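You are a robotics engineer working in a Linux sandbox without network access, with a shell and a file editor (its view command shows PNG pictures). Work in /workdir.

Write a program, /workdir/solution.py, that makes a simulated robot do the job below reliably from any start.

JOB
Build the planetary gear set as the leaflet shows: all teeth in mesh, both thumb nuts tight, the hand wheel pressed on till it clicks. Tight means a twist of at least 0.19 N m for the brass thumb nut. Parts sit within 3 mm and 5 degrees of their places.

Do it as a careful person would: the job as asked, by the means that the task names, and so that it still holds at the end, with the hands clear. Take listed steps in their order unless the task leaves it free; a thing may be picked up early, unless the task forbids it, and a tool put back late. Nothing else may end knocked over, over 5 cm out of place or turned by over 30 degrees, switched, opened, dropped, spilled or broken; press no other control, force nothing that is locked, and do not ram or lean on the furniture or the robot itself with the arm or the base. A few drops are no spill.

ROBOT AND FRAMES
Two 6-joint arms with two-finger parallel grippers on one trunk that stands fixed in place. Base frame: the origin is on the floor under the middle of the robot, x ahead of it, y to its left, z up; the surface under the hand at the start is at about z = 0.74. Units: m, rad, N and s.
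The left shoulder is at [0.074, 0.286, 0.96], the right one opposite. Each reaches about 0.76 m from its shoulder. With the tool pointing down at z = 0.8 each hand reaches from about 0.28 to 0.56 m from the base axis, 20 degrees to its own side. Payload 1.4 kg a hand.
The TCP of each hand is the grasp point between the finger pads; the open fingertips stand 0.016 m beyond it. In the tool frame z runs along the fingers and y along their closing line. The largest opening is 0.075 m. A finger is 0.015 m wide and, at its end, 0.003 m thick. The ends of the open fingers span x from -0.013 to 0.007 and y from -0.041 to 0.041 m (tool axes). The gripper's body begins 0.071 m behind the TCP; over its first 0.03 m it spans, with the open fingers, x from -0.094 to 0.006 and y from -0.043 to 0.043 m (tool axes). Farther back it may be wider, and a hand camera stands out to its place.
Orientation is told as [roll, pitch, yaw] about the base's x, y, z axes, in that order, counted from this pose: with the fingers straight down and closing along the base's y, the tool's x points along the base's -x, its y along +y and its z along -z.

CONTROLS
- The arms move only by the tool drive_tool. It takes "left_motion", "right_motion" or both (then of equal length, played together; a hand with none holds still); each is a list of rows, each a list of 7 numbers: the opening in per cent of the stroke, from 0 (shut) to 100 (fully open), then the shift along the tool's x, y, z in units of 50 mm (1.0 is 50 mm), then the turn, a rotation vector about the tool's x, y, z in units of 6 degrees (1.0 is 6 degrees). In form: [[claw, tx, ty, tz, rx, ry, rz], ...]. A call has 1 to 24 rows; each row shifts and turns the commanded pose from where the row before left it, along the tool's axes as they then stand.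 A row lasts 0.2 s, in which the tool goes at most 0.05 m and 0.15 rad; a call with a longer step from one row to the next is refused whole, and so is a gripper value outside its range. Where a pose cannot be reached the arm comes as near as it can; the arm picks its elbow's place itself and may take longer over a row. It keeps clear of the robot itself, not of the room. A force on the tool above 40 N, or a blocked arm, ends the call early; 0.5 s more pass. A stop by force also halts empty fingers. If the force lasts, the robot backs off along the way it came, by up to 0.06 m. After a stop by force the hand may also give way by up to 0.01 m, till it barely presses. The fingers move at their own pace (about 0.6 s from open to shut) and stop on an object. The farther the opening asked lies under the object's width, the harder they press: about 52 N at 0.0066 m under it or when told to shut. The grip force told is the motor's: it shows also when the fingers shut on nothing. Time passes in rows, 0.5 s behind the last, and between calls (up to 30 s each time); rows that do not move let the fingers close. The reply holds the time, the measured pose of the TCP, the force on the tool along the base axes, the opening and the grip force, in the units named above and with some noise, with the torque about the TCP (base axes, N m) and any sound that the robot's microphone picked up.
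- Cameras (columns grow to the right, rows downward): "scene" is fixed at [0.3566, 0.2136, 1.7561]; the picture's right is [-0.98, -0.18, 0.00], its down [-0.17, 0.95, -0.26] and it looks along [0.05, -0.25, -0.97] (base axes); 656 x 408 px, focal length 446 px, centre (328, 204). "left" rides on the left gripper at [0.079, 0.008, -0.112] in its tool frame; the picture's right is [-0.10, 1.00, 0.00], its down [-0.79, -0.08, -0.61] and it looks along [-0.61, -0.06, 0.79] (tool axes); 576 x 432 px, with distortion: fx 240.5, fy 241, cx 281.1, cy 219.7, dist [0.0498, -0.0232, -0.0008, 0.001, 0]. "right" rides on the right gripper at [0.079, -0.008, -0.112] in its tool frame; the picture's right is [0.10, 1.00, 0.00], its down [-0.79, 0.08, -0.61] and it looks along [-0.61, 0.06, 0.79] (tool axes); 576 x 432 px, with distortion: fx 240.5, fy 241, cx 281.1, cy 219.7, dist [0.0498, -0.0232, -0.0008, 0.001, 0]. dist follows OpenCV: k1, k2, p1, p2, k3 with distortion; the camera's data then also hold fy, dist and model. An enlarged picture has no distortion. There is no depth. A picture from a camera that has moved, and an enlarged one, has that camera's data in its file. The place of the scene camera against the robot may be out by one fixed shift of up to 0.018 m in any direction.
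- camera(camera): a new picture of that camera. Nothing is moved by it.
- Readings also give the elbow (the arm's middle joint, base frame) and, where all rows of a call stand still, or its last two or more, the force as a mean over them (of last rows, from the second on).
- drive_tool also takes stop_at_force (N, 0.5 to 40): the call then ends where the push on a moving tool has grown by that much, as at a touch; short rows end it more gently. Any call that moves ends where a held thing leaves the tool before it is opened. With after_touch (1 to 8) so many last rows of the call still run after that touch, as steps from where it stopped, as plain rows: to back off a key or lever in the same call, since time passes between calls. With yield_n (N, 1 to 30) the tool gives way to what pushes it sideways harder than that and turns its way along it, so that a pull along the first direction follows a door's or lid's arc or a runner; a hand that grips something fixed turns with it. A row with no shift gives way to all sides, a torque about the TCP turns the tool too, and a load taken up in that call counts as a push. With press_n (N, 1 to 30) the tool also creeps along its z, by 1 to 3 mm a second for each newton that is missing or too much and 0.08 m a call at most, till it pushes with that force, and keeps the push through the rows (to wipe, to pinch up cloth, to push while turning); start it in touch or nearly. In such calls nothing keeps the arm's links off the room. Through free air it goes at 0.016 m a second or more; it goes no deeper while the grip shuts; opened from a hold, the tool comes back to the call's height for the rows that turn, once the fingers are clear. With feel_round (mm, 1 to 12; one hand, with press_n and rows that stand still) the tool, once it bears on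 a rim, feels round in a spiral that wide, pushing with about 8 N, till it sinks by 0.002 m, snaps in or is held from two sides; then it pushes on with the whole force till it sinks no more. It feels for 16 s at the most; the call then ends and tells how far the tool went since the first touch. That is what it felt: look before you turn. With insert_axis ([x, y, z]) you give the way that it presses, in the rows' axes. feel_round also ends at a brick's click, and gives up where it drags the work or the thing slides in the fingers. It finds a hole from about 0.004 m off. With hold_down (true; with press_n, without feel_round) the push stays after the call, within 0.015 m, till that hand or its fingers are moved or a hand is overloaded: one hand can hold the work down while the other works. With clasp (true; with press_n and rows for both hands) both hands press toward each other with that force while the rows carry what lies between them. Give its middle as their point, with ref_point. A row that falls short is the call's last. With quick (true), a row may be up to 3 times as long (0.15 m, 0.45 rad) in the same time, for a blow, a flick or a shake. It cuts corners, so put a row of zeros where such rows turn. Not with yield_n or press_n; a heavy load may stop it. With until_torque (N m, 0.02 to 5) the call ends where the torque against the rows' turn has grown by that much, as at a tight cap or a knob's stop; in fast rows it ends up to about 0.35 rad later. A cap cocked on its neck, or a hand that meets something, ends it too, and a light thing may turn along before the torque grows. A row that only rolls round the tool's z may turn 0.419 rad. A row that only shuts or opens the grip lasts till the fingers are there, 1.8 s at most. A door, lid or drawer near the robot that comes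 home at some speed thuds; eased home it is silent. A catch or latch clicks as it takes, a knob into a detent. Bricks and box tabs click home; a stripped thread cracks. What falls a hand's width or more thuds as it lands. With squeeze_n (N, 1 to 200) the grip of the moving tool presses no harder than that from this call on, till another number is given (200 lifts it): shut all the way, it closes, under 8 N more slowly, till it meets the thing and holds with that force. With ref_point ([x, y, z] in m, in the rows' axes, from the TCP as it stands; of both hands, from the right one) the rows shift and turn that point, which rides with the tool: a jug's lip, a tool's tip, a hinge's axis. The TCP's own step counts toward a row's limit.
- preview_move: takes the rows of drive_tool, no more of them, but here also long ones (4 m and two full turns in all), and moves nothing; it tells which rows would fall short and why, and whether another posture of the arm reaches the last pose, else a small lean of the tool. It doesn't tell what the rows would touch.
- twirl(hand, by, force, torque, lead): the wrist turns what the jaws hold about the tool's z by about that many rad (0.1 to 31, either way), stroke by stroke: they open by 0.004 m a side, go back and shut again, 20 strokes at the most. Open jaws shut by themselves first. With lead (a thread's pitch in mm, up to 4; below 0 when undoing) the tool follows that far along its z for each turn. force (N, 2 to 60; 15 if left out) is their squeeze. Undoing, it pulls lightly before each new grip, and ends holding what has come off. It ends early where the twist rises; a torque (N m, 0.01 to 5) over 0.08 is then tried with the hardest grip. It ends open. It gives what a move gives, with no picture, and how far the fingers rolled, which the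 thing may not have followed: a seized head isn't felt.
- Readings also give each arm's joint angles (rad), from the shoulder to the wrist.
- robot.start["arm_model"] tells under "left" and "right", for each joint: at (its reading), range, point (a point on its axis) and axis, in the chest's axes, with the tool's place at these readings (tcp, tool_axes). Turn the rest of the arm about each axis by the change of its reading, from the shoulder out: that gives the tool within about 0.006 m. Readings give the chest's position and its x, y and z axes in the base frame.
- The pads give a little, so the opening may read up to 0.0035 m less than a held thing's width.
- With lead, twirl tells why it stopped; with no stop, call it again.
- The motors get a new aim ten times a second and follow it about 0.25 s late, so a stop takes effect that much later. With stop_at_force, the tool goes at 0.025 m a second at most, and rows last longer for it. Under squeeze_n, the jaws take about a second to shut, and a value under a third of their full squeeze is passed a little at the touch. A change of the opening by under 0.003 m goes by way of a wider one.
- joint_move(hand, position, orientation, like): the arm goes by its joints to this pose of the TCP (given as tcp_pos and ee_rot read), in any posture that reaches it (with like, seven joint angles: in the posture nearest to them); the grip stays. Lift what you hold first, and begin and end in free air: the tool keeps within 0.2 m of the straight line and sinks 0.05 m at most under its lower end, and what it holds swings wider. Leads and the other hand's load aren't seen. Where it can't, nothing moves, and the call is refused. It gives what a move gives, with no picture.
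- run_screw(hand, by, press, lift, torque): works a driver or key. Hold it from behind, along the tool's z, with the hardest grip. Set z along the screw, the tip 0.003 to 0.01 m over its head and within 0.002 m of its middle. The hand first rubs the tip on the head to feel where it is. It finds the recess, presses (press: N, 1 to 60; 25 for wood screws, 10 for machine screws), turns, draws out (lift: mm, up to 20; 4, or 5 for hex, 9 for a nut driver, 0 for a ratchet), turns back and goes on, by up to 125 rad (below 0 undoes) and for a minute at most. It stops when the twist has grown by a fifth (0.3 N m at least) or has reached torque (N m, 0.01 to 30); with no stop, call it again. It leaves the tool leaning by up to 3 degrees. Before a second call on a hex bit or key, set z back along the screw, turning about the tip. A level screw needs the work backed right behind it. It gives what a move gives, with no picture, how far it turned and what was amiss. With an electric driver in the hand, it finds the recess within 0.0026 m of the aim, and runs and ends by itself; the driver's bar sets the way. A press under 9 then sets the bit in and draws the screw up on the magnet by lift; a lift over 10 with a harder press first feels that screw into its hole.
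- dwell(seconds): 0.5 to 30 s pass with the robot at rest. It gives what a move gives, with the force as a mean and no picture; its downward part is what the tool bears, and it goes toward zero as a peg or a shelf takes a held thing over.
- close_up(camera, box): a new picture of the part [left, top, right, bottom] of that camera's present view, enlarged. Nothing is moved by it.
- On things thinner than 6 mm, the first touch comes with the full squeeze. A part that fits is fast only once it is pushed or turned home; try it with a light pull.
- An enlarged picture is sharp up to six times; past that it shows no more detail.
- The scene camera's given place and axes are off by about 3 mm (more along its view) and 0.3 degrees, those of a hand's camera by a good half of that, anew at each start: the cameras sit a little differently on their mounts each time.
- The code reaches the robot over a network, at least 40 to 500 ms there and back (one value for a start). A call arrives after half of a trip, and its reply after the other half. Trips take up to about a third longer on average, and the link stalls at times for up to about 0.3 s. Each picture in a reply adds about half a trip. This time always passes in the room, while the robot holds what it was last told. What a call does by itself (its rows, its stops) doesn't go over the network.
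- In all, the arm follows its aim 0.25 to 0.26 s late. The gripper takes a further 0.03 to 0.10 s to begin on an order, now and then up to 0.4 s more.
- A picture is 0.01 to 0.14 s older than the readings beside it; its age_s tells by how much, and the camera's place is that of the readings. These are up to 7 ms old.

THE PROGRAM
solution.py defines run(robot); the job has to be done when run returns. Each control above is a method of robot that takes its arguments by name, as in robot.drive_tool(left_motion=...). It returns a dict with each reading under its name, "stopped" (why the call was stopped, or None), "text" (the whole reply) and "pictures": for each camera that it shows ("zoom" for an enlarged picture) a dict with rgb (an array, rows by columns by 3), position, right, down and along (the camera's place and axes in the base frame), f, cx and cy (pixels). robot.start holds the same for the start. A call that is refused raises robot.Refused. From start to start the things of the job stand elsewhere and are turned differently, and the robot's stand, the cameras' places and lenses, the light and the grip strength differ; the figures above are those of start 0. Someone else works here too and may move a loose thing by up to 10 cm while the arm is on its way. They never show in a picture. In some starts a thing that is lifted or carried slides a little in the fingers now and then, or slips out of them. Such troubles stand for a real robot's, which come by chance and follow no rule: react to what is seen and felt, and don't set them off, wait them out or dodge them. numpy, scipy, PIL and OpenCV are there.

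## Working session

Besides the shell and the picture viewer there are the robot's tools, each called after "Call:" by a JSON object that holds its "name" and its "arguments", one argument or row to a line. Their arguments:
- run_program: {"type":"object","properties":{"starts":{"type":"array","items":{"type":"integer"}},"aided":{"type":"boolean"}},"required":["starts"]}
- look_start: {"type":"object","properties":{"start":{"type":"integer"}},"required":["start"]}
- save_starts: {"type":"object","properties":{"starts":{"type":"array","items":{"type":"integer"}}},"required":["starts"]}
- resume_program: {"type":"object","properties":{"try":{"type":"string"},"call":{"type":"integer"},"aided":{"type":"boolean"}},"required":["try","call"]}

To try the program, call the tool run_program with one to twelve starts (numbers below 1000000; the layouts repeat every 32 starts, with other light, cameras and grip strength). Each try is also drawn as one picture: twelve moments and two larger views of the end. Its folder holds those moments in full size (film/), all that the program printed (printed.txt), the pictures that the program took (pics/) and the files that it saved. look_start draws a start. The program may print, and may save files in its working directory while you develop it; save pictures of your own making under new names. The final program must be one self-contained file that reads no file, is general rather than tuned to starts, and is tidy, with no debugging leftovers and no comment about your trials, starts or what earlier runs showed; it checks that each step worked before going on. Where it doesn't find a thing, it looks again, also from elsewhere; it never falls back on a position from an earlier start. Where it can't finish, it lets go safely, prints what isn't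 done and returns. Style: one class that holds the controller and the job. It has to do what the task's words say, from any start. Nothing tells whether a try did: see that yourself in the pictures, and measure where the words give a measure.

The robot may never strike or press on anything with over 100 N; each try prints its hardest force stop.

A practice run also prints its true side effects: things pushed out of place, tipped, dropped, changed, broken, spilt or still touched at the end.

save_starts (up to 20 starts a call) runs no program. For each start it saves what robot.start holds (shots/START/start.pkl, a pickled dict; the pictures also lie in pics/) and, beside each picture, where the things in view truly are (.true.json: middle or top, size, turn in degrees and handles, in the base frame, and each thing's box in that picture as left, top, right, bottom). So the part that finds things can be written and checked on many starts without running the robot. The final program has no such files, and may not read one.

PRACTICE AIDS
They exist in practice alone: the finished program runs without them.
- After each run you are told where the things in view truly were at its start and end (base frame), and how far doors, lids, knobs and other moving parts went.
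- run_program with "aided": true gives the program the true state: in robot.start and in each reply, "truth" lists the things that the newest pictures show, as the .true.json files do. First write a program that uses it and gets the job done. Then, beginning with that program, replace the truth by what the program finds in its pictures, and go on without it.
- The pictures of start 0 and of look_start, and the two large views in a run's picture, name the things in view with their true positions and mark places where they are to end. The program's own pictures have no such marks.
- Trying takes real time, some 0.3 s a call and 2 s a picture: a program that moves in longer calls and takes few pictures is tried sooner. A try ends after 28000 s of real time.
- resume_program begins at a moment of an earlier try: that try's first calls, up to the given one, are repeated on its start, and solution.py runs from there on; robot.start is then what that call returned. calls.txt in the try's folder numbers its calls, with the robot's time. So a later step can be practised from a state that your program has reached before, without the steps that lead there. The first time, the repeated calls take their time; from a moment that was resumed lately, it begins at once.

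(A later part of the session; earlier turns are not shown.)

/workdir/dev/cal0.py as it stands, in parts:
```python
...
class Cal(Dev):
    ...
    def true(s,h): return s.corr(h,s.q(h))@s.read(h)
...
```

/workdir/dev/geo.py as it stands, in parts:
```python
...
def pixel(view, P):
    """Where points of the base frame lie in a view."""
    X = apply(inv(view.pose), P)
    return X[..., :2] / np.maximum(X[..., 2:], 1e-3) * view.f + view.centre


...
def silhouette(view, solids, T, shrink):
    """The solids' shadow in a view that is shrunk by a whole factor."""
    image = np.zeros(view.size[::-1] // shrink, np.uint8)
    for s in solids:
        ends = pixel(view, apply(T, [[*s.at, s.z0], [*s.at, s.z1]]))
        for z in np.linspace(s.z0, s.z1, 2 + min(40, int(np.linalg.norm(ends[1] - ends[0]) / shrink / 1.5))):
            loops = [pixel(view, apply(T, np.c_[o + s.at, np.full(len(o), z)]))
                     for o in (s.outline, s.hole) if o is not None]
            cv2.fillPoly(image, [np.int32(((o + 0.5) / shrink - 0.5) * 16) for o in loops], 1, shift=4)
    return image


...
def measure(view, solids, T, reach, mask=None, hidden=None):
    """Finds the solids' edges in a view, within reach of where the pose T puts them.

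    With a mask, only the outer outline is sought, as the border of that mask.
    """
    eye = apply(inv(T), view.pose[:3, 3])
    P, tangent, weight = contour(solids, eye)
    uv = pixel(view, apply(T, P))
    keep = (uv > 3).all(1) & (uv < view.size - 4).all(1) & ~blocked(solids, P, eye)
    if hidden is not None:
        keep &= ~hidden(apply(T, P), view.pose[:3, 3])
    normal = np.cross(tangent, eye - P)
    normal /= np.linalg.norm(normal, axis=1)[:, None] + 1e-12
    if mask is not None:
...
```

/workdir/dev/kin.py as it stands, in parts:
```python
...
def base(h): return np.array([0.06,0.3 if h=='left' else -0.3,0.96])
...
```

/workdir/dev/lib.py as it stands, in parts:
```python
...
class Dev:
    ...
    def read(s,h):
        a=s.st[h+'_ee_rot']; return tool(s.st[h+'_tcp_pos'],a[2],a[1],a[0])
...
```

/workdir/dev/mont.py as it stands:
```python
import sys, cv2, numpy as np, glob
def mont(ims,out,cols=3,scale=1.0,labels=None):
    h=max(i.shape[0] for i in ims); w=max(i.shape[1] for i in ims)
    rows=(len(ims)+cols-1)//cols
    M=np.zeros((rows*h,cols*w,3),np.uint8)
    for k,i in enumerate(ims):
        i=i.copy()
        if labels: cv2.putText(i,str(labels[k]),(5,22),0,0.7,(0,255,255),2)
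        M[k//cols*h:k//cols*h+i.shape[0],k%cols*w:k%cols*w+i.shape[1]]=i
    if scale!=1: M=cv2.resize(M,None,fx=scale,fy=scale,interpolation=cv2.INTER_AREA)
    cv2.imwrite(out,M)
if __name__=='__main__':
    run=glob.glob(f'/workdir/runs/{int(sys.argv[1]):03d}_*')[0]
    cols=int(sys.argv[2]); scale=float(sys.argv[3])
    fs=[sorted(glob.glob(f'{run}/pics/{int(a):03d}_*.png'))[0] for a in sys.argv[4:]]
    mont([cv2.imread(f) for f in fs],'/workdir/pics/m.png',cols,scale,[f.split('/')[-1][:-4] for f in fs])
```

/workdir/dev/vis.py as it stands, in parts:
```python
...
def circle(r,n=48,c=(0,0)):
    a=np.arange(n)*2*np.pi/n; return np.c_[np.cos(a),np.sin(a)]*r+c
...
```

```bash
mkdir -p /workdir/src; cd /workdir/src; cat > a_base.py <<'E'
"""Builds the planetary gear set.

The scene camera takes stock of the parts. Each arm is calibrated by looking at the plate, and the
plate is drawn to where the arms reach it well. Every part is then measured by the hand's camera
before it is gripped, measured again in the fingers over the plate, lowered gently and checked.
"""
import itertools
import math
from types import SimpleNamespace as Record

import cv2
import numpy as np
from scipy.optimize import least_squares

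MM = 1e-3
DEG = math.pi / 180
UP = np.array([0.0, 0.0, 1.0])
TABLE = 0.74
TRANSIT = TABLE + 0.076  # hands and what they carry pass above this height


# ---------------------------------------------------------------- poses

def rot(x=0.0, y=0.0, z=0.0):
    """The matrix of a rotation vector."""
    return cv2.Rodrigues(np.array([x, y, z], float))[0]


def rotvec(R):
    v = np.array([R[2, 1] - R[1, 2], R[0, 2] - R[2, 0], R[1, 0] - R[0, 1]]) / 2
    sine = np.linalg.norm(v)
    return v if sine < 1e-9 else v * math.atan2(sine, (np.trace(R[:3, :3]) - 1) / 2) / sine


def pose(p=(0, 0, 0), R=None):
    T = np.eye(4)
    T[:3, 3] = p
    if R is not None:
        T[:3, :3] = R
    return T


def twist(x):
    return pose(x[:3], rot(*x[3:]))


def spin(angle, p=(0, 0, 0)):
    return pose(p, rot(z=angle))


def inv(T):
    return pose(-T[:3, :3].T @ T[:3, 3], T[:3, :3].T)


def apply(T, P):
    return np.asarray(P, float) @ T[:3, :3].T + T[:3, 3]


def raised(T, dz):
    return pose(dz * UP) @ T


def heading(T):
    return math.atan2(T[1, 0], T[0, 0])


def lean(T):
    return math.acos(np.clip(T[2, 2], -1, 1))


def level(T, z=None):
    """The pose set upright, at its own height or at the given one."""
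    return spin(heading(T), [*T[:2, 3], T[2, 3] if z is None else z])


def wrap(angle, period=2 * math.pi):
    return (angle + period / 2) % period - period / 2


def gap(A, B):
    """The horizontal distance of two poses."""
    return float(np.linalg.norm(A[:2, 3] - B[:2, 3]))


def turn_between(A, B):
    return float(np.linalg.norm(rotvec(A[:3, :3].T @ B[:3, :3])))


def camera_pose(picture):
    u, _, vt = np.linalg.svd(np.array([picture[k] for k in ("right", "down", "along")]).T)
    return pose(picture["position"], u @ vt)


# ---------------------------------------------------------------- arms

SHOULDER, UPPER_ARM, FOREARM, WRIST_LINK = 0.02, 0.264, 0.2523, 0.074
WRIST = np.array([-0.044, 0, -0.1663])  # in the tool frame
DOWN = np.diag([-1.0, 1, -1])
JOINT_LOW = np.array([-2.0, -1.0, 0.5, -1.15, -1.3, -1.92])
JOINT_HIGH = np.array([2.0, 1.95, 2.65, 1.7, 1.3, 1.92])
# Expected sizes of an arm's errors: its base, joint zeros, sag by reach and the camera's mount.
ARM_ERRORS = np.r_[[12 * MM] * 2, 3 * MM, [0.1 * DEG] * 2, DEG, [2 * DEG] * 6, [0.02] * 3,
                   [1.5 * MM] * 3, [0.2 * DEG] * 3]


def tool_pose(p, yaw=0.0, pitch=0.0, roll=0.0):
    return pose(p, rot(z=yaw) @ rot(y=pitch) @ rot(x=roll) @ DOWN)


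def forward(base, q):
    """The tool's pose for the joint angles: swing, shoulder, elbow, wrist, side tilt and roll."""
    swing, shoulder, elbow, wrist, side, roll = q
    pitch = shoulder + elbow + wrist - math.pi
    r = SHOULDER + UPPER_ARM * math.sin(shoulder) + FOREARM * math.sin(shoulder + elbow)
    z = UPPER_ARM * math.cos(shoulder) + FOREARM * math.cos(shoulder + elbow)
    centre = rot(z=swing) @ [r - WRIST_LINK * math.sin(pitch), 0, z - WRIST_LINK * math.cos(pitch)]
    R = rot(z=swing) @ rot(y=pitch) @ rot(x=side) @ rot(z=roll) @ DOWN
    return pose(base + centre - R @ WRIST, R)


def inverse(base, T):
    """The joint angles for a pose of the tool; out of reach, those of the stretched arm."""
    x, y, z = apply(T, WRIST) - base
    swing = math.atan2(y, x)
    M = rot(z=-swing) @ T[:3, :3] @ DOWN
    pitch = math.atan2(M[0, 2], M[2, 2])
    r, z = math.hypot(x, y) - SHOULDER + WRIST_LINK * math.sin(pitch), z + WRIST_LINK * math.cos(pitch)
    cosine = (r * r + z * z - UPPER_ARM ** 2 - FOREARM ** 2) / (2 * UPPER_ARM * FOREARM)
    elbow = math.acos(max(-1, min(1, cosine)))
    shoulder = math.atan2(r, z) - math.atan2(FOREARM * math.sin(elbow), UPPER_ARM + FOREARM * math.cos(elbow))
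    return np.array([swing, shoulder, elbow, pitch + math.pi - shoulder - elbow,
                     -math.asin(max(-1, min(1, M[1, 2]))), math.atan2(M[1, 0], M[1, 1])])


def joint_errors(errors, q):
    """How far the joints truly stand from their readings."""
    hand = 0.13 * math.sin(q[1] + q[2] + q[3])
    fore = hand + FOREARM * math.sin(q[1] + q[2])
    return errors[6:12] + np.r_[0, errors[12:15] * [fore + UPPER_ARM * math.sin(q[1]), fore, hand], 0, 0]


def true_pose(base, errors, q):
    return twist(errors[:6]) @ forward(base, q + joint_errors(errors, q))


def joints_for(arm, T):
    """The readings at which the arm's tool truly stands at T."""
    q = true = inverse(arm.base, inv(twist(arm.errors[:6])) @ T)
    for _ in range(2):
        q = true - joint_errors(arm.errors, q)
    return q


def reaches(arm, T):
    q = joints_for(arm, T)
    return bool((q > JOINT_LOW).all() and (q < JOINT_HIGH).all())


def radius(arm, T):
    return float(np.linalg.norm(T[:2, 3] - arm.base[:2]))


# Sections of a finger in the tool frame: z, from x, to x, thickness (mm).
FINGER = np.array([(16, -5, 7, 3), (-12, -29, 7, 8), (-35, -54, 7, 17), (-52, -90, 7, 25), (-100, -94, 7, 25)])
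FINGER_TIP = np.array([7 * MM, 0, 16 * MM])
STROKE = 0.075


def finger_points(width):
    """Points on both fingers at this opening, in the tool frame."""
    points = []
    for z in np.r_[16:-36:-3, -40:-101:-12]:
        x0, x1, thick = (np.interp(-z, -FINGER[:, 0], FINGER[:, k]) for k in (1, 2, 3))
        points += itertools.product(np.linspace(x0, x1, int((x1 - x0) / 5) + 2),
                                    np.linspace(0, thick, int(thick / 5) + 2) + width / MM / 2, [z])
    points = np.array(points) * MM
    return np.vstack([points, points * [1, -1, 1]])


def body_points(mount):
    """Points on the hand's camera, its stalk and the wrist, in the tool frame."""
    cube = np.array(list(itertools.product(np.linspace(-1, 1, 5), repeat=3)))
    return np.vstack([apply(mount, cube * 0.016 - [0, 0, 0.01]),
                      np.linspace(mount[:3, 3], WRIST, 24), WRIST + cube * 0.05])


# ---------------------------------------------------------------- shapes (given in mm)

def polar(r, a):
    return np.c_[r * np.cos(a), r * np.sin(a)]


def toothed(n, flank):
    """The outline of n teeth, each flank given as (radius, half width) from root to tip."""
    steps = np.arange(0, len(flank) - 0.9, 0.5)
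    r, w = (np.interp(steps, range(len(flank)), column) for column in zip(*flank))
    a = np.arcsin(w / r)
    r, a = np.r_[r, r[::-1], r[0]], np.r_[-a, a[::-1], math.pi / n]
    return polar(np.tile(r, n), (a + 2 * math.pi / n * np.arange(n)[:, None]).ravel())


def fluted(n, outer, depth):
    a = np.arange(8 * n) * math.pi / 4 / n
    return polar(outer - depth * (1 - np.cos(n * a)) / 2, a)


def rounded(discs, n=240):
    """The convex outline round discs (x, y, radius), in n even steps."""
    a = np.arange(360) * DEG
    reach = [x * np.cos(a) + y * np.sin(a) + r for x, y, r in discs]
    x, y, r = np.array(discs, float)[np.argmax(reach, 0)].T
    P = np.c_[x, y] + polar(r, a)
    P = np.vstack([P, P[:1]])
    s = np.r_[0, np.cumsum(np.linalg.norm(np.diff(P, axis=0), axis=1))]
    return np.array([np.interp(np.arange(n) * s[-1] / n, s, column) for column in P.T]).T


def prism(outline, z0, z1, edges, at=(0, 0), hole=None, weight=1.0):
    """An upright solid; outline and hole are radii or polygons round its axis.

    edges names what pictures show of it: top rim, bottom rim, sides, the hole's rim and lower rim.
    """
    def loop(o):
        if np.isscalar(o):
            o = polar(o, np.linspace(0, 2 * math.pi, int(np.clip(6 * o, 24, 160)), endpoint=False))
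        radii = np.interp(np.linspace(-math.pi, math.pi, 1441), np.arctan2(o[:, 1], o[:, 0]),
                          np.linalg.norm(o, axis=1), period=2 * math.pi)
        return o * MM, radii * MM

    s = Record(z0=z0 * MM, z1=z1 * MM, at=np.array(at) * MM, edges=edges, weight=weight,
               round=np.isscalar(outline), hole=None)
    s.outline, s.outer = loop(outline)
    s.radius = s.outer.max()
    if hole is not None:
        s.hole, s.inner = loop(hole)
    return s


def loops(s, z):
    """The outline of a solid, and that of its hole, at a height."""
    return [np.c_[o + s.at, np.full(len(o), z)] for o in (s.outline, s.hole) if o is not None]


def corners(solids, T):
    return apply(T, np.vstack([loops(s, z)[0][::4] for s in solids for z in (s.z0, s.z1)]))


def inside(s, P, grow=0.0):
    """Which points lie in the solid, grown by a margin."""
    x, y = P[..., 0] - s.at[0], P[..., 1] - s.at[1]
    r, k = np.hypot(x, y), np.rint((np.arctan2(y, x) / math.pi + 1) * 720).astype(int)
    hit = (r < s.outer[k] + grow) & (P[..., 2] > s.z0 - grow) & (P[..., 2] < s.z1 + grow)
    return hit if s.hole is None else hit & (r > s.inner[k] - grow)


def blocked(solids, P, eye, grow=-0.12 * MM):
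    """Which of the lines from the points P to the eye pass through the solids."""
    D = eye - P
    dz = np.where(np.abs(D[:, 2]) < 1e-7, 1e-7, D[:, 2])
    a = (D[:, :2] ** 2).sum(1) + 1e-12
    result = np.zeros(len(P), bool)
    for s in solids:
        Q = P[:, :2] - s.at
        b = (Q * D[:, :2]).sum(1)
        half = np.sqrt(np.maximum(b * b - a * ((Q * Q).sum(1) - (s.radius + grow) ** 2), 0))
        low, high = (s.z0 - grow - P[:, 2]) / dz, (s.z1 + grow - P[:, 2]) / dz
        t0 = np.maximum(np.maximum(np.minimum(low, high), (-b - half) / a), 0)
        t1 = np.minimum(np.minimum(np.maximum(low, high), (-b + half) / a), 1)
        i = np.flatnonzero((t1 > t0) & ~result)
        t = t0[i, None] + (t1 - t0)[i, None] * np.linspace(0.002, 0.998, 16)
        result[i] = inside(s, P[i, None] + t[..., None] * D[i, None], grow).any(1)
    return result


def contour(solids, eye):
    """Points, tangents and weights along the edges that the solids may show to the eye."""
    out = []
    for s in solids:
        for key, loop, z in (("t", s.outline, s.z1), ("b", s.outline, s.z0),
                             ("h", s.hole, s.z1), ("l", s.hole, s.z0)):
            if key in s.edges:
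                t = np.roll(loop, -1, 0) - np.roll(loop, 1, 0)
                t /= np.linalg.norm(t, axis=1)[:, None]
                out.append(np.c_[loop + s.at, np.full(len(t), z), t, np.tile([0, s.weight], (len(t), 1))])
        if "s" in s.edges:
            d = eye[:2] - s.at
            side = math.acos(min(1, s.radius / np.linalg.norm(d)))
            z = np.linspace(s.z0, s.z1, round((s.z1 - s.z0) / MM) + 2)[1:-1]
            for xy in s.at + polar(s.radius, math.atan2(d[1], d[0]) + np.array([side, -side])):
                out.append(np.c_[np.tile(xy, (len(z), 1)), z, np.tile([0, 0, 1, s.weight], (len(z), 1))])
    out = np.vstack(out)
    return out[:, :3], out[:, 3:6], out[:, 6]


# ---------------------------------------------------------------- the kit

def kind(name, solids, colour, period, handles, seats=(), entry=0, outline=None):
    """A kind of part; lengths in mm, angles in degrees.

    period: the turn after which it looks the same (0 for a round part)
    handles: (x, y, heading, height of the finger tips, width) for each way to grip it
    seats: (x, y, z) of its places on the plate; entry: how far above them it meets other parts
    outline: the solid whose outline is sought from above
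    """
    return Record(name=name, solids=solids, colour=colour, period=period * DEG, entry=entry * MM,
                  handles=[(spin(a * DEG, [x * MM, y * MM, z * MM]), w * MM) for x, y, a, z, w in handles],
                  seats=[pose(np.array(s) * MM) for s in seats], outline=outline or solids[0],
                  height=max(s.z1 for s in solids), radius=solids[0].radius)


PINS = [(x, y) for x in (-25.46, 25.46) for y in (-25.46, 25.46)]
POSTS = [(-86, 0), (86, 0)]
TEETH = [prism(toothed(12, [(14.4, 2.4), (17, 2.27), (18.7, 1.72), (20.4, 0.7)]), 1.5, 10, "b"),
         prism(toothed(12, [(14.4, 1.2), (17, 1.06), (18.7, 0.85), (20.3, 0.4)]), 0, 12.5, "t")]

PLATE = kind("plate", [prism(rounded([(x, y, 14) for x in (-89.8, 89.8) for y in (-61.7, 61.7)]), 0, 11.1, "tb",
                             weight=2),
                       prism(3.9, 12, 21.9, "tbs")]
             + [prism(3.9, 12, 32.9, "tbs", at) for at in PINS]
             + [prism(2.9, 12, 60, "bs", at, weight=0.5) for at in POSTS],
             "grey", 180, [(x, y, a, z, 7.8) for a in range(0, 180, 15)
                           for x, y, z in [(0, 0, 14)] + [(*at, 20) for at in PINS]])
SUN = kind("sun gear", TEETH + [prism(7.45, 12, 38.7, "tbs"), prism(4.4, 38.7, 47.6, "tbs")], "yellow", 30,
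           [(0, 0, a, 22, 15) for a in (0, 15)], [(0, 0, 12)], 10, prism(17.5, 0, 20, ""))
PLANET = kind("planet gear", TEETH + [prism(8.95, 12, 24, "tbsh", hole=4.17)], "green", 30,
              [(0, 0, a, 15, 18) for a in (0, 15)], [(*at, 12) for at in PINS], 21, prism(17.5, 0, 16, ""))
RING = kind("ring gear", [prism(65, 0, 21.5, "tbsh", hole=57.3),
                          prism(60, 0.3, 10, "l", hole=toothed(36, [(51.7, 4.0), (54, 3.0), (57.2, 1.4)]), weight=0.5),
                          prism(60, 0, 11.9, "h", hole=toothed(36, [(51.6, 4.06), (54, 3.5), (57.2, 3.1)]), weight=0.5)],
            "warm", 10, [(0, y, 0, 14.5, 7.7) for y in (-61.2, 61.2)], [(0, 0, 12)], 13,
            prism(65, 0, 22, "", hole=54))
SLEEVE = kind("spacer sleeve", [prism(8, 0, 28, "tbs"), prism(3.3, 27.1, 27.95, "")], "dark", 0,
              [(0, 0, 0, 15, 16)], [(*at, 12) for at in POSTS], 49)
BRIDGE = kind("bridge", [prism(rounded([(86, 0, 10.8), (-86, 0, 10.8), (0, 0, 16.8)]), 0, 8.1, "tbh", hole=7.9)],
              "blue", 180, [(x, 0, 0, 1.5, 33.6 - abs(x) / 8) for x in (0, -25, 25)], [(0, 0, 40)], 21)
NUT = kind("thumb nut", [prism(fluted(18, 13, 0.75), 4.85, 14, "tbh", hole=3.8), prism(6, 0, 4.85, "")], "brass", 20,
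           [(0, 0, 0, 4, 26)], [(*at, 48) for at in POSTS], 13, prism(12.5, 6, 14, ""))
WHEEL = kind("hand wheel", [prism(fluted(14, 21.1, 1.8), 0, 16, "tb")], "red", 360 / 14,
             [(0, 0, 0, 4, 42)], [(0, 0, 50.7)], 9, prism(20, 0, 16, ""))
LEAFLET_ORDER = [SUN, PLANET, RING, SLEEVE, BRIDGE, NUT, WHEEL]


def turns(k):
    """The turns that leave a part of this kind as it looks."""
    step = k.period or 15 * DEG
    return [spin(a) for a in np.arange(0, 2 * math.pi - step / 2, step)]


def grasp(handle, tilt):
    """The tool's pose for a handle, leaning about the fingers' closing line."""
    T = tool_pose([0, 0, 0], pitch=-tilt)
    tip = [-FINGER_TIP[0] * max(0, 1 - tilt / (45 * DEG)), 0, 0]
    return handle @ pose(tip - apply(T, FINGER_TIP)) @ T


E
cat > b_vision.py <<'E'
# ---------------------------------------------------------------- pictures

MAT_COLOUR = np.log([146, 176, 193]).astype(np.float32)


def pixel(view, P):
    """Where points of the base frame lie in a view."""
    X = apply(inv(view.pose), P)
    return X[..., :2] / np.maximum(X[..., 2:], 1e-3) * view.f + view.centre


def sample(image, uv, border=cv2.BORDER_REPLICATE):
    uv = np.clip(uv, -1e4, 1e4).astype(np.float32)
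    return cv2.remap(image, uv[..., 0], uv[..., 1], cv2.INTER_LINEAR, borderMode=border)


def make_view(picture, T, cast):
    """A picture taken from the pose T, freed of its camera's colour cast."""
    rgb = picture["rgb"].astype(np.float32)
    return Record(pose=T, f=picture["f"], centre=np.array([picture["cx"], picture["cy"]]) - 0.5,
                  size=np.array(rgb.shape[1::-1]), clear=np.ones(rgb.shape[:2], np.float32), masks={},
                  tone=cv2.GaussianBlur(np.sqrt(rgb + 8) * 14, (0, 0), 0.7),
                  log=np.log(cv2.GaussianBlur(rgb, (0, 0), 0.7) + 6) - cast)


def colour_cast(view):
    """How the mat, which is the commonest light blue on the table, differs from its usual colour."""
    x, y = np.meshgrid(np.arange(0.32, 0.64, 0.003), np.arange(-0.3, 0.45, 0.003))
    uv = pixel(view, np.dstack([x, y, np.full_like(x, TABLE)]))
    colours = sample(view.log, uv)[sample(view.clear, uv, cv2.BORDER_CONSTANT) > 0.5]
    r, g, b = colours.T
    colours = colours[(b - r > 0.03) & (b - r < 0.65) & (b - g < 0.3) & (b - g > -0.05)]
    if len(colours) < 200:
        raise RuntimeError("the mat is not in view")
    return np.median(colours[colours[:, 1] >= np.median(colours[:, 1])], axis=0) - MAT_COLOUR


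def colour_mask(view, colour):
    """From -1 to 1: how surely each pixel has this colour; 0 where the fingers hide it."""
    if colour not in view.masks:
        r, g, b = cv2.split(view.log)
        light = g - MAT_COLOUR[1]
        warm = np.maximum(r, g - 0.15) - b - 0.22
        terms = {"green": lambda: (g - r - 0.35, 2 * (g - b - 0.04)),
                 "blue": lambda: (b - r - 0.62, 2 * (b - g - 0.26)),
                 "warm": lambda: (warm,),
                 "yellow": lambda: (warm, 0.68 - (r - g)),
                 "brass": lambda: (np.maximum(warm, np.minimum(0.15 - (b - r), 2 * (light - 0.1))), 0.68 - (r - g)),
                 "red": lambda: (warm, r - g - 0.55),
                 "dark": lambda: (2 * (0.3 - np.abs(b - r)), 0.25 - (g - r), -0.85 - light),
                 "grey": lambda: (2 * (0.165 - (b - r)), b - r + 0.22, 0.25 - (g - r), light + 2.2, 0.15 - light),
                 "mat": lambda: (2 * (b - r - 0.165), 2 * (g - r - 0.07), 0.66 - (b - r), b - g + 0.06, light + 1.5)}
        view.masks[colour] = np.clip(np.minimum.reduce(terms[colour]()) / 0.15, -1, 1) * view.clear
    return view.masks[colour]


def silhouette(view, solids, T, shrink):
    """The solids' shadow in a view that is shrunk by a whole factor."""
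    image = np.zeros(view.size[::-1] // shrink, np.uint8)
    for s in solids:
        ends = pixel(view, apply(T, [[*s.at, s.z0], [*s.at, s.z1]]))
        for z in np.linspace(s.z0, s.z1, 2 + min(30, int(np.linalg.norm(ends[1] - ends[0]) / shrink / 1.5))):
            uv = [np.clip(pixel(view, apply(T, o)), -1e4, 1e4) for o in loops(s, z)]
            cv2.fillPoly(image, [np.int32(((o + 0.5) / shrink - 0.5) * 16) for o in uv], 1, shift=4)
    return image


def search(view, k, poses, reach):
    """The pose, moved across the view by up to reach, whose shadow best matches the part's colour."""
    scale = view.f / np.linalg.norm(poses[0][:3, 3] - view.pose[:3, 3])
    shrink = max(1, int(0.45 * MM * scale))
    w, h = view.size // shrink
    mask = cv2.resize(colour_mask(view, k.colour)[:h * shrink, :w * shrink], (w, h), interpolation=cv2.INTER_AREA)
    pad, rim = int(reach * scale / shrink) + 1, 2 * int(0.08 * k.radius * scale / shrink) + 3
    mask = cv2.copyMakeBorder(mask, pad, pad, pad, pad, cv2.BORDER_CONSTANT, value=0)
    best = -math.inf, poses[0], np.zeros(2)
    for T in poses:
        shadow = silhouette(view, k.solids, T, shrink)
        wider = cv2.dilate(shadow, np.ones((rim, rim), np.uint8))
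        x, y, w, h = cv2.boundingRect(wider)
        if w:
            template = (np.float32(2) * shadow - wider)[y:y + h, x:x + w]
            scores = cv2.matchTemplate(mask[y:y + h + 2 * pad, x:x + w + 2 * pad], template, cv2.TM_CCORR)
            _, score, _, place = cv2.minMaxLoc(scores)
            if score > best[0]:
                best = score, T, (np.array(place) - pad) * shrink
    _, T, shift = best
    depth = apply(inv(view.pose), T[:3, 3])[2]
    return pose(view.pose[:3, :2] @ shift * depth / view.f) @ T


def measure(view, solids, T, reach, mask=None, others=()):
    """Finds the solids' edges in a view, within reach of where the pose T puts them.

    With a mask, only the outer outline is sought, as the border of that mask.
    others are the things that may hide the edges.
    """
    eye = apply(inv(T), view.pose[:3, 3])
    P, tangent, weight = contour(solids, eye)
    uv = pixel(view, apply(T, P))
    keep = (uv > 3).all(1) & (uv < view.size - 4).all(1) & (sample(view.clear, uv[None])[0] > 0.99)
    keep &= ~blocked(solids, P, eye)
    for other in others:
        into = inv(other.pose) @ T
        keep &= ~blocked(other.kind.solids, apply(into, P), apply(into, eye), 0.5 * MM)
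    normal = np.cross(tangent, eye - P)
    normal /= np.linalg.norm(normal, axis=1)[:, None] + 1e-12
    if mask is not None:
        left, right = (blocked(solids, eye + 2 * (P + side * 0.4 * MM * normal - eye), eye, 0) for side in (1, -1))
        keep &= left != right
        normal[left] *= -1
    if not keep.any():
        return None
    P, uv, normal, weight = P[keep], uv[keep], normal[keep], weight[keep]
    along = pixel(view, apply(T, P + 1e-4 * tangent[keep])) - uv
    across = along[:, ::-1] * [-1, 1] / (np.linalg.norm(along, axis=1)[:, None] + 1e-12)
    outward = ((pixel(view, apply(T, P + 1e-4 * normal)) - uv) * across).sum(1)
    across *= np.sign(outward)[:, None]
    scale = np.abs(outward) / 1e-4 + 1e-9
    span = max(2.0, reach * np.median(scale))
    s = np.arange(-round(2 * span) - 3, round(2 * span) + 4) / 2
    lines = uv[:, None] + s[:, None] * across[:, None]
    if mask is None:
        profile = sum(sample(view.tone, lines + k * across[:, None, ::-1] * [1, -1]) for k in (-1, 0, 1)) / 3
        slope = (np.linalg.norm(profile[:, 2:] - profile[:, :-2], axis=2) - 1.2) / 6
    else:
        profile = sample(mask, lines)
        slope = (profile[:, :-2] - profile[:, 2:]) * (np.abs(profile[:, :-2] + profile[:, 2:]) < 1.6) * 3
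    s, rows = s[2:-2], np.arange(len(P))
    before, here, after = slope[:, :-2], slope[:, 1:-1], slope[:, 2:]
    peaks = np.sqrt(np.maximum(here, 0)) * (here >= before) * (here > after) * np.exp(-(s / span) ** 2)
    k = peaks.argmax(1)
    a, b, c = before[rows, k], here[rows, k], after[rows, k]
    offset = s[k] + np.clip((a - c) / np.minimum(a - 2 * b + c, -1e-6), -1, 1) / 4
    return Record(P=P, uv=uv, normal=normal, miss=offset / scale, scale=scale, weight=weight,
                  found=np.clip(b, 0, 1) * (peaks[rows, k] > 0))


def fit(view, k, guess, sigma, others=(), start=None, coarse=(3, 2, 1), fine=(0.7, 0.5, 0.4)):
    """The pose of a part that best matches the view and a guess whose errors are sigma (mm, degrees).

    The outline of its colour is matched within the coarse reaches, then all its edges within the
    fine ones (mm). The result tells what share of the edges was found in place, and how many.
    """
    stiffness = np.diag(1 / (np.array(sigma) * np.repeat([MM, DEG], 3)) ** 2)
    T = guess if start is None else start
    for reach, mask in [(r, colour_mask(view, k.colour)) for r in coarse] + [(r, None) for r in fine]:
        m = measure(view, k.solids, T, reach * MM, mask, others)
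        if m is None:
            good, weight = np.zeros(1), np.ones(1)
            continue
        J = np.c_[m.normal, np.cross(m.P, m.normal)]
        noise = np.hypot(0.1 * MM, 0.35 / m.scale)
        back = inv(T) @ guess
        back = np.r_[back[:3, 3], rotvec(back)]
        x = np.zeros(6)
        for _ in range(5):
            error = (m.miss - J @ x) / np.maximum(0.6 * reach * MM, 2 * noise)
            w = m.weight * m.found / (1 + error ** 2) ** 2 / noise ** 2 / 8
            x = np.linalg.solve(J.T @ (J * w[:, None]) + stiffness, J.T @ (w * m.miss) + stiffness @ back)
        T = T @ twist(x)
        good, weight = (np.abs(m.miss - J @ x) < 2.2 * noise) & (m.found > 0.1), m.weight
    return Record(kind=k, pose=T, share=float(good @ weight / weight.sum()), count=int(good.sum()))


# ---------------------------------------------------------------- maps of the table

CELL = 1.5 * MM
MAP_ORIGIN = np.array([0.05, -0.66])
MAP_SHAPE = 880, 540
MAP_POINTS = np.dstack(np.meshgrid(*(np.arange(n) for n in MAP_SHAPE[::-1]))) * CELL + MAP_ORIGIN


def cell(P):
    return (np.asarray(P)[..., :2] - MAP_ORIGIN) / CELL


def lookup(image, P):
    column, row = np.moveaxis(np.clip(np.rint(cell(P)).astype(int), 0, np.array(MAP_SHAPE[::-1]) - 1), -1, 0)
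    return image[row, column]


def disc(r):
    n = 2 * round(r / CELL) + 1
    return cv2.getStructuringElement(cv2.MORPH_ELLIPSE, (n, n))


def draw(image, polygons, value=1):
    cv2.fillPoly(image, [np.int32(cell(P) * 16) for P in polygons], value, shift=4)
    return image


def footprints(things):
    """The map of what the things cover."""
    image = np.zeros(MAP_SHAPE, np.uint8)
    for t in things:
        draw(image, [apply(t.pose, loops(t.kind.solids[0], 0)[0])])
    return image


def heights(things):
    """The map of how high the things stand."""
    image = np.full(MAP_SHAPE, TABLE - 0.01, np.float32)
    tops = [[apply(t.pose, o) for o in loops(s, s.z1)] for t in things for s in t.kind.solids]
    for top in sorted(tops, key=lambda top: top[0][:, 2].max()):
        draw(image, top, float(top[0][:, 2].max()))
    return image


def distances(covered):
    """The map of the distance to what is covered."""
    return cv2.distanceTransform(np.uint8(covered == 0), cv2.DIST_L2, 5) * CELL


def overhead(views, colour, z):
    """The map of where the views show a colour, taking it to lie at the height z."""
    total = 0
    for view in views:
        uv = pixel(view, np.dstack([MAP_POINTS, np.full(MAP_SHAPE, z)]))
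        total = total + sample(colour_mask(view, colour), uv, cv2.BORDER_CONSTANT)
    return np.float32(total > 0)


def spot(views, k, ground):
    """Where patches of this kind's colour and shape lie amid the ground, the likeliest first."""
    mask = overhead(views, k.colour, TABLE + (k.outline.z0 + k.outline.z1) / 2)
    half = int((k.radius + 0.014) / CELL)
    best, angles = np.zeros(MAP_SHAPE, np.float32), np.zeros(MAP_SHAPE, np.float32)
    for angle in [0.0] if k.outline.round else np.arange(0, math.pi, 3 * DEG):
        outline = [np.int32((apply(spin(angle), o)[:, :2] / CELL + half) * 16) for o in loops(k.outline, 0)]
        shape = cv2.fillPoly(np.zeros((2 * half + 1,) * 2, np.float32), outline, 1, shift=4)
        rim = cv2.dilate(shape, disc(0.012)) - cv2.dilate(shape, disc(0.003))
        score = cv2.filter2D(mask, -1, shape / shape.sum() - rim / rim.sum())
        score *= np.clip(cv2.filter2D(ground, -1, rim / rim.sum()) / 0.45, 0, 1)
        angles[score > best] = angle
        best = np.maximum(best, score)
    found = []
    while len(found) < 8 and best.max() > 0.4:
        _, score, _, (column, row) = cv2.minMaxLoc(best)
        found.append(Record(kind=k, score=score, pose=spin(angles[row, column], [*MAP_POINTS[row, column], TABLE])))
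        cv2.circle(best, (column, row), int(1.7 * k.radius / CELL), 0, -1)
    return found


E
cat > /tmp/t1.py <<'E'
import sys,pickle,json,time; sys.path.insert(0,'/workdir/dev')
exec(open('/workdir/src/a_base.py').read()+open('/workdir/src/b_vision.py').read())
from mont import mont
names={'gear plate':PLATE,'sun gear':SUN,'planet gear':PLANET,'ring gear':RING,'spacer sleeve':SLEEVE,'gear bridge':BRIDGE,'brass thumb nut':NUT,'hand wheel':WHEEL}
for s in range(16):
    st=pickle.load(open(f'/workdir/shots/{s}/start.pkl','rb')); p=st['pictures']['scene']
    v=make_view(p,camera_pose(p),0); c=colour_cast(v); v=make_view(p,camera_pose(p),c)
    tr=json.load(open(f'/workdir/shots/{s}/pics/000_scene.true.json'))['things']
    t0=time.time(); g=overhead([v],'mat',TABLE); out=[]
    for k in [PLATE]+LEAFLET_ORDER:
        T=[t for t in tr if names.get(t['name']) is k]; o=[]
        for f in spot([v],k,g):
            d=min([np.linalg.norm(f.pose[:2,3]-t['centre'][:2]) for t in T]+[9])
            o.append(f'{f.score:.2f}'+('' if d<0.03 else f'!({f.pose[0,3]:.2f},{f.pose[1,3]:.2f})'))
        out.append(k.name.split()[0]+f"[{sum('box' in t for t in T)}] "+' '.join(o))
    print(s,f'{time.time()-t0:.1f}s',' | '.join(out))
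E
python3 /tmp/t1.py
```

```text
0 10.4s plate[1] 0.84 0.42!(0.40,-0.37) | sun[1] 0.98 0.57!(0.86,-0.37) 0.52!(0.63,-0.12) 0.50!(0.58,-0.34) 0.49!(0.67,-0.30) | planet[2] 1.00 1.00 | ring[1] 0.98 | spacer[2] 0.69!(0.35,-0.25) 0.68!(0.33,0.04) 0.67!(0.64,-0.41) 0.66!(0.67,-0.41) 0.66!(0.71,-0.41) 0.65!(0.62,-0.41) 0.65!(0.66,-0.41) 0.65!(0.69,-0.41) | bridge[1] 0.42!(0.33,-0.21) | thumb[2] 0.97 0.94 0.89!(0.67,-0.29) 0.77!(0.65,-0.19) 0.73!(0.44,0.10) 0.54!(0.64,0.21) 0.53!(0.62,0.15) 0.52!(0.86,-0.37) | hand[1] 0.98
1 11.2s plate[1] 0.69 | sun[1] 1.00 0.57!(0.59,-0.10) 0.55!(0.57,0.22) 0.51!(0.29,-0.19) 0.48!(0.61,0.13) 0.45!(0.51,-0.06) | planet[4] 1.00 1.00 0.98 0.56 | ring[1] 0.97 | spacer[1] 0.73 0.73!(0.60,0.19) 0.67 0.66!(0.55,-0.17) 0.61!(0.58,0.12) 0.60!(0.65,-0.21) 0.60!(0.35,-0.12) 0.59!(0.67,-0.21) | bridge[1] 0.80 | thumb[2] 1.00 0.97!(0.59,-0.10) 0.92 0.89!(0.29,-0.18) 0.84!(0.51,-0.06) 0.66!(0.27,0.42) 0.53!(0.66,0.28) 0.50!(0.59,0.37) | hand[1] 0.97
2 11.3s plate[1] 0.85 0.54!(0.40,0.23) 0.43!(0.56,0.53) 0.42!(0.85,-0.40) | sun[1] 0.86 0.63!(0.35,-0.08) 0.59!(0.43,-0.25) 0.57!(0.48,-0.22) | planet[4] 1.00 1.00 1.00 0.97 | ring[1] 0.45 | spacer[0] 0.70!(0.26,0.41) 0.68!(0.74,-0.37) 0.67!(0.33,0.01) 0.67!(0.76,-0.37) 0.63!(0.42,-0.10) 0.59!(0.71,-0.37) 0.57!(0.78,-0.37) 0.56!(0.73,-0.37) | bridge[1] 0.99 | thumb[2] 1.00 0.99 0.81!(0.49,-0.22) 0.65!(0.30,0.11) 0.60!(0.37,-0.26) 0.54!(0.59,0.20) 0.53!(0.78,-0.29) 0.51!(0.86,0.24) | hand[1] 0.98
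3 11.1s plate[1] 0.81 | sun[1] 0.88 0.65!(0.71,-0.30) 0.63!(0.33,-0.25) 0.58!(0.46,-0.36) 0.57!(0.48,-0.23) 0.52!(0.34,-0.35) 0.48!(0.44,-0.30) | planet[4] 1.00 1.00 1.00 0.99 | ring[1] 0.96 | spacer[2] 0.72 0.64!(0.70,-0.42) 0.63!(0.73,-0.42) 0.63!(0.61,-0.42) 0.62!(0.63,-0.42) 0.62!(0.57,-0.42) 0.62!(0.65,-0.42) 0.62!(0.68,-0.42) | bridge[1] 0.76 | thumb[2] 1.00 1.00 0.98!(0.71,-0.30) 0.96!(0.48,-0.23) 0.88!(0.35,-0.34) 0.82!(0.44,-0.30) 0.75!(0.47,0.11) 0.66!(0.74,0.65) | hand[1] 1.00
4 11.9s plate[1] 0.95 0.54!(0.47,0.20) 0.44!(0.51,-0.27) | sun[1] 1.00 0.60!(0.36,-0.18) 0.60!(0.63,-0.26) 0.57!(0.54,-0.18) 0.44!(0.47,-0.19) | planet[4] 1.00 1.00 1.00 0.99 | ring[0]  | spacer[2] 0.88!(0.39,0.11) 0.79 0.76!(0.44,-0.23) 0.61!(0.83,-0.36) 0.60!(0.40,-0.33) 0.58!(0.53,0.10) 0.56!(0.30,0.22) 0.56!(0.85,-0.36) | bridge[1] 0.99 | thumb[2] 1.00 1.00 0.86!(0.47,-0.18) 0.72!(0.32,-0.25) 0.64!(0.63,-0.26) 0.61!(0.37,0.19) 0.51!(0.75,-0.20) 0.49!(0.76,0.20) | hand[1] 0.99
5 13.0s plate[1] 0.98 0.47!(0.32,0.24) 0.45!(0.36,-0.08) | sun[0] 0.53!(0.65,-0.33) | planet[4] 0.99 0.99 0.98 0.78 | ring[1] 0.90 | spacer[2] 0.74!(0.34,-0.00) 0.64!(0.38,-0.24) 0.56!(0.38,-0.20) 0.55 0.55!(0.35,0.14) 0.53!(0.37,-0.41) 0.53!(0.47,-0.13) 0.52 | bridge[1]  | thumb[1] 0.99 0.53!(0.63,0.15) 0.53!(0.86,0.36) 0.53!(0.54,0.10) 0.49!(0.56,0.09) 0.48!(0.59,0.09) 0.47!(0.52,0.13) 0.47!(0.63,0.13) | hand[1] 0.91
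6 12.8s plate[1] 0.87 0.55!(0.46,0.27) 0.40!(0.68,0.55) | sun[1] 0.80!(0.58,-0.14) 0.75!(0.45,-0.20) 0.73!(0.38,-0.26) 0.67!(0.27,-0.25) 0.66 0.63!(0.36,-0.13) 0.46!(0.28,-0.16) | planet[4] 1.00 1.00 1.00 0.98 | ring[0]  | spacer[1] 0.79 0.79 0.69!(0.35,0.41) 0.65!(0.36,0.04) 0.64!(0.36,-0.15) 0.60!(0.74,-0.12) 0.58!(0.53,0.17) 0.57!(0.35,0.15) | bridge[1] 1.00 | thumb[2] 1.00 1.00 0.96!(0.45,-0.20) 0.95!(0.58,-0.14) 0.94!(0.38,-0.26) 0.76!(0.35,0.21) 0.63!(0.28,-0.16) 0.56!(0.73,-0.10) | hand[1] 0.97
7 12.3s plate[1] 0.98 0.51!(0.24,0.43) 0.48!(0.53,0.26) | sun[1] 1.00 0.62!(0.46,-0.14) 0.62!(0.34,-0.12) 0.49!(0.41,-0.24) 0.45!(0.52,-0.19) | planet[4] 1.00 1.00 0.99 0.99 | ring[1]  | spacer[2] 0.74!(0.41,0.18) 0.70 0.68 0.61!(0.66,-0.31) 0.60!(0.69,-0.31) 0.60!(0.27,0.37) 0.59!(0.34,0.27) 0.58!(0.32,0.27) | bridge[1] 0.98 | thumb[2] 1.00 1.00 0.94!(0.41,-0.23) 0.87!(0.52,-0.19) 0.60!(0.29,0.30) 0.56!(0.27,-0.20) 0.49!(0.65,-0.17) 0.41!(0.67,0.18) | hand[1] 0.99
8 12.2s plate[1] 0.76 | sun[1] 0.99 0.55!(0.33,-0.18) 0.52!(0.58,-0.33) | planet[3] 1.00 0.99 0.99 | ring[1] 0.96 | spacer[2] 0.67!(0.40,0.03) 0.66!(0.56,-0.46) 0.66!(0.58,-0.46) 0.66!(0.59,-0.46) 0.66!(0.61,-0.46) 0.65 0.65!(0.38,-0.42) 0.65!(0.64,-0.46) | bridge[1] 0.86 | thumb[2] 0.99 0.97 0.71!(0.29,0.13) 0.67!(0.43,-0.29) 0.53!(0.71,0.09) 0.48!(0.55,0.22) 0.47!(0.53,0.20) 0.47!(0.71,0.03) | hand[1] 0.98 0.58!(0.86,-0.32)
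9 12.6s plate[1] 0.97 0.50!(0.53,-0.64) | sun[0] 0.48!(0.48,-0.16) 0.47!(0.36,-0.19) | planet[4] 1.00 1.00 1.00 0.99 | ring[1] 0.99 | spacer[1] 0.79!(0.24,0.00) 0.71!(0.22,-0.20) 0.68!(0.46,-0.46) 0.67!(0.39,0.02) 0.65!(0.66,-0.66) 0.65!(0.51,-0.51) 0.65!(0.49,-0.49) 0.65!(0.56,-0.56) | bridge[1] 0.92 | thumb[2] 0.94 0.92 0.69!(0.36,-0.28) 0.68!(0.21,-0.14) 0.68!(0.86,-0.04) 0.48!(0.71,0.32) 0.46!(0.70,0.35) 0.46!(0.71,0.28) | hand[1] 0.93
10 12.7s plate[1] 0.83 0.63!(0.37,0.18) 0.61!(0.40,-0.18) | sun[1] 1.00 0.60!(0.56,-0.22) 0.47!(0.72,-0.13) | planet[3] 1.00 1.00 0.62 | ring[1] 0.93 | spacer[0] 0.75!(0.44,0.22) 0.65!(0.81,-0.31) 0.61!(0.59,-0.31) 0.60!(0.61,-0.31) 0.60!(0.62,-0.31) 0.60!(0.75,-0.31) 0.60!(0.49,-0.31) 0.59!(0.73,-0.31) | bridge[1] 0.81 | thumb[1] 1.00 0.91!(0.72,-0.12) 0.61!(0.43,0.40) 0.55!(0.64,0.22) 0.53!(0.61,0.20) 0.52!(0.58,0.31) 0.51!(0.77,0.16) 0.51!(0.55,0.20) | hand[1] 0.99
11 11.6s plate[1] 0.67 0.63!(0.40,0.11) | sun[1] 1.00 0.70!(0.30,-0.21) 0.58!(0.62,-0.29) 0.50!(0.54,-0.26) 0.45!(0.47,-0.36) | planet[3] 1.00 1.00 0.99 | ring[1] 0.91 | spacer[1] 0.90 0.69!(0.49,-0.27) 0.69!(0.30,-0.16) 0.68!(0.47,0.15) 0.62!(0.30,0.05) 0.59!(0.30,0.18) 0.59!(0.72,-0.41) 0.54!(0.22,0.49) | bridge[1] 0.88 | thumb[2] 1.00 0.97 0.91!(0.55,-0.26) 0.88!(0.48,-0.35) 0.58!(0.65,0.04) 0.54!(0.56,0.24) 0.51!(0.63,0.16) 0.51!(0.73,-0.24) | hand[1] 1.00
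12 12.4s plate[1] 0.78 | sun[1] 1.00 0.57!(0.37,-0.23) 0.55!(0.49,-0.15) 0.48!(0.64,-0.25) | planet[4] 1.00 1.00 0.98 0.97 | ring[1] 0.95 | spacer[2] 0.65!(0.73,-0.30) 0.65!(0.42,-0.30) 0.64!(0.51,-0.30) 0.64!(0.57,-0.30) 0.64!(0.45,-0.30) 0.64!(0.55,-0.30) 0.63!(0.41,-0.30) 0.63!(0.39,-0.30) | bridge[1] 0.83 | thumb[2] 1.00 1.00 0.92!(0.64,-0.24) 0.78!(0.55,-0.14) 0.67!(0.32,0.34) 0.57!(0.86,-0.19) 0.51!(0.61,0.21) 0.50!(0.63,0.24) | hand[1] 0.98 0.41!(0.86,-0.20)
13 12.7s plate[1] 0.88 0.59!(0.41,0.10) | sun[1] 1.00 0.41!(0.40,-0.25) 0.40!(0.41,0.25) | planet[4] 1.00 1.00 1.00 0.98 | ring[1] 0.54 | spacer[1] 0.73 0.67!(0.27,0.44) 0.64!(0.49,0.02) 0.62!(0.84,-0.36) 0.61!(0.75,-0.36) 0.60!(0.65,-0.36) 0.60!(0.71,-0.36) 0.60!(0.30,-0.36) | bridge[1] 0.69 | thumb[2] 0.91 0.71!(0.50,-0.21) 0.54!(0.66,-0.16) 0.53!(0.40,0.24) 0.48!(0.49,0.16) 0.48!(0.50,0.20) 0.47!(0.76,0.16) 0.47!(0.49,0.22) | hand[1] 0.95
14 12.7s plate[1] 0.71 0.50!(0.44,0.32) | sun[1] 1.00 0.63!(0.52,-0.06) 0.54!(0.64,-0.06) 0.44!(0.58,0.30) | planet[3] 1.00 0.90 0.58 | ring[1]  | spacer[2] 0.72!(0.55,0.01) 0.69!(0.47,-0.12) 0.64 0.63!(0.24,-0.08) 0.62!(0.46,-0.09) 0.59 0.59!(0.53,-0.01) 0.58!(0.39,-0.13) | bridge[1] 0.57 | thumb[2] 1.00 0.98 0.60!(0.30,0.13) 0.58!(0.48,-0.14) 0.58!(0.58,0.30) 0.56!(0.41,-0.19) 0.52!(0.78,-0.13) 0.49!(0.69,0.26) | hand[1] 0.98
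15 12.0s plate[1] 0.97 | sun[1] 1.00 0.63!(0.63,-0.20) 0.53!(0.48,-0.28) 0.53!(0.36,-0.29) 0.52!(0.54,-0.16) 0.51!(0.44,-0.21) | planet[4] 1.00 1.00 1.00 1.00 | ring[1] 0.95 | spacer[2] 0.76 0.65 0.62!(0.62,-0.36) 0.62!(0.65,-0.36) 0.61!(0.60,-0.36) 0.61!(0.68,-0.36) 0.60!(0.58,-0.36) 0.59!(0.64,-0.36) | bridge[1] 0.99 | thumb[2] 0.98 0.95!(0.63,-0.20) 0.95 0.86!(0.44,-0.21) 0.83!(0.36,-0.29) 0.69!(0.44,0.31) 0.62!(0.32,-0.15) 0.54!(0.77,0.11) | hand[1] 0.99
```

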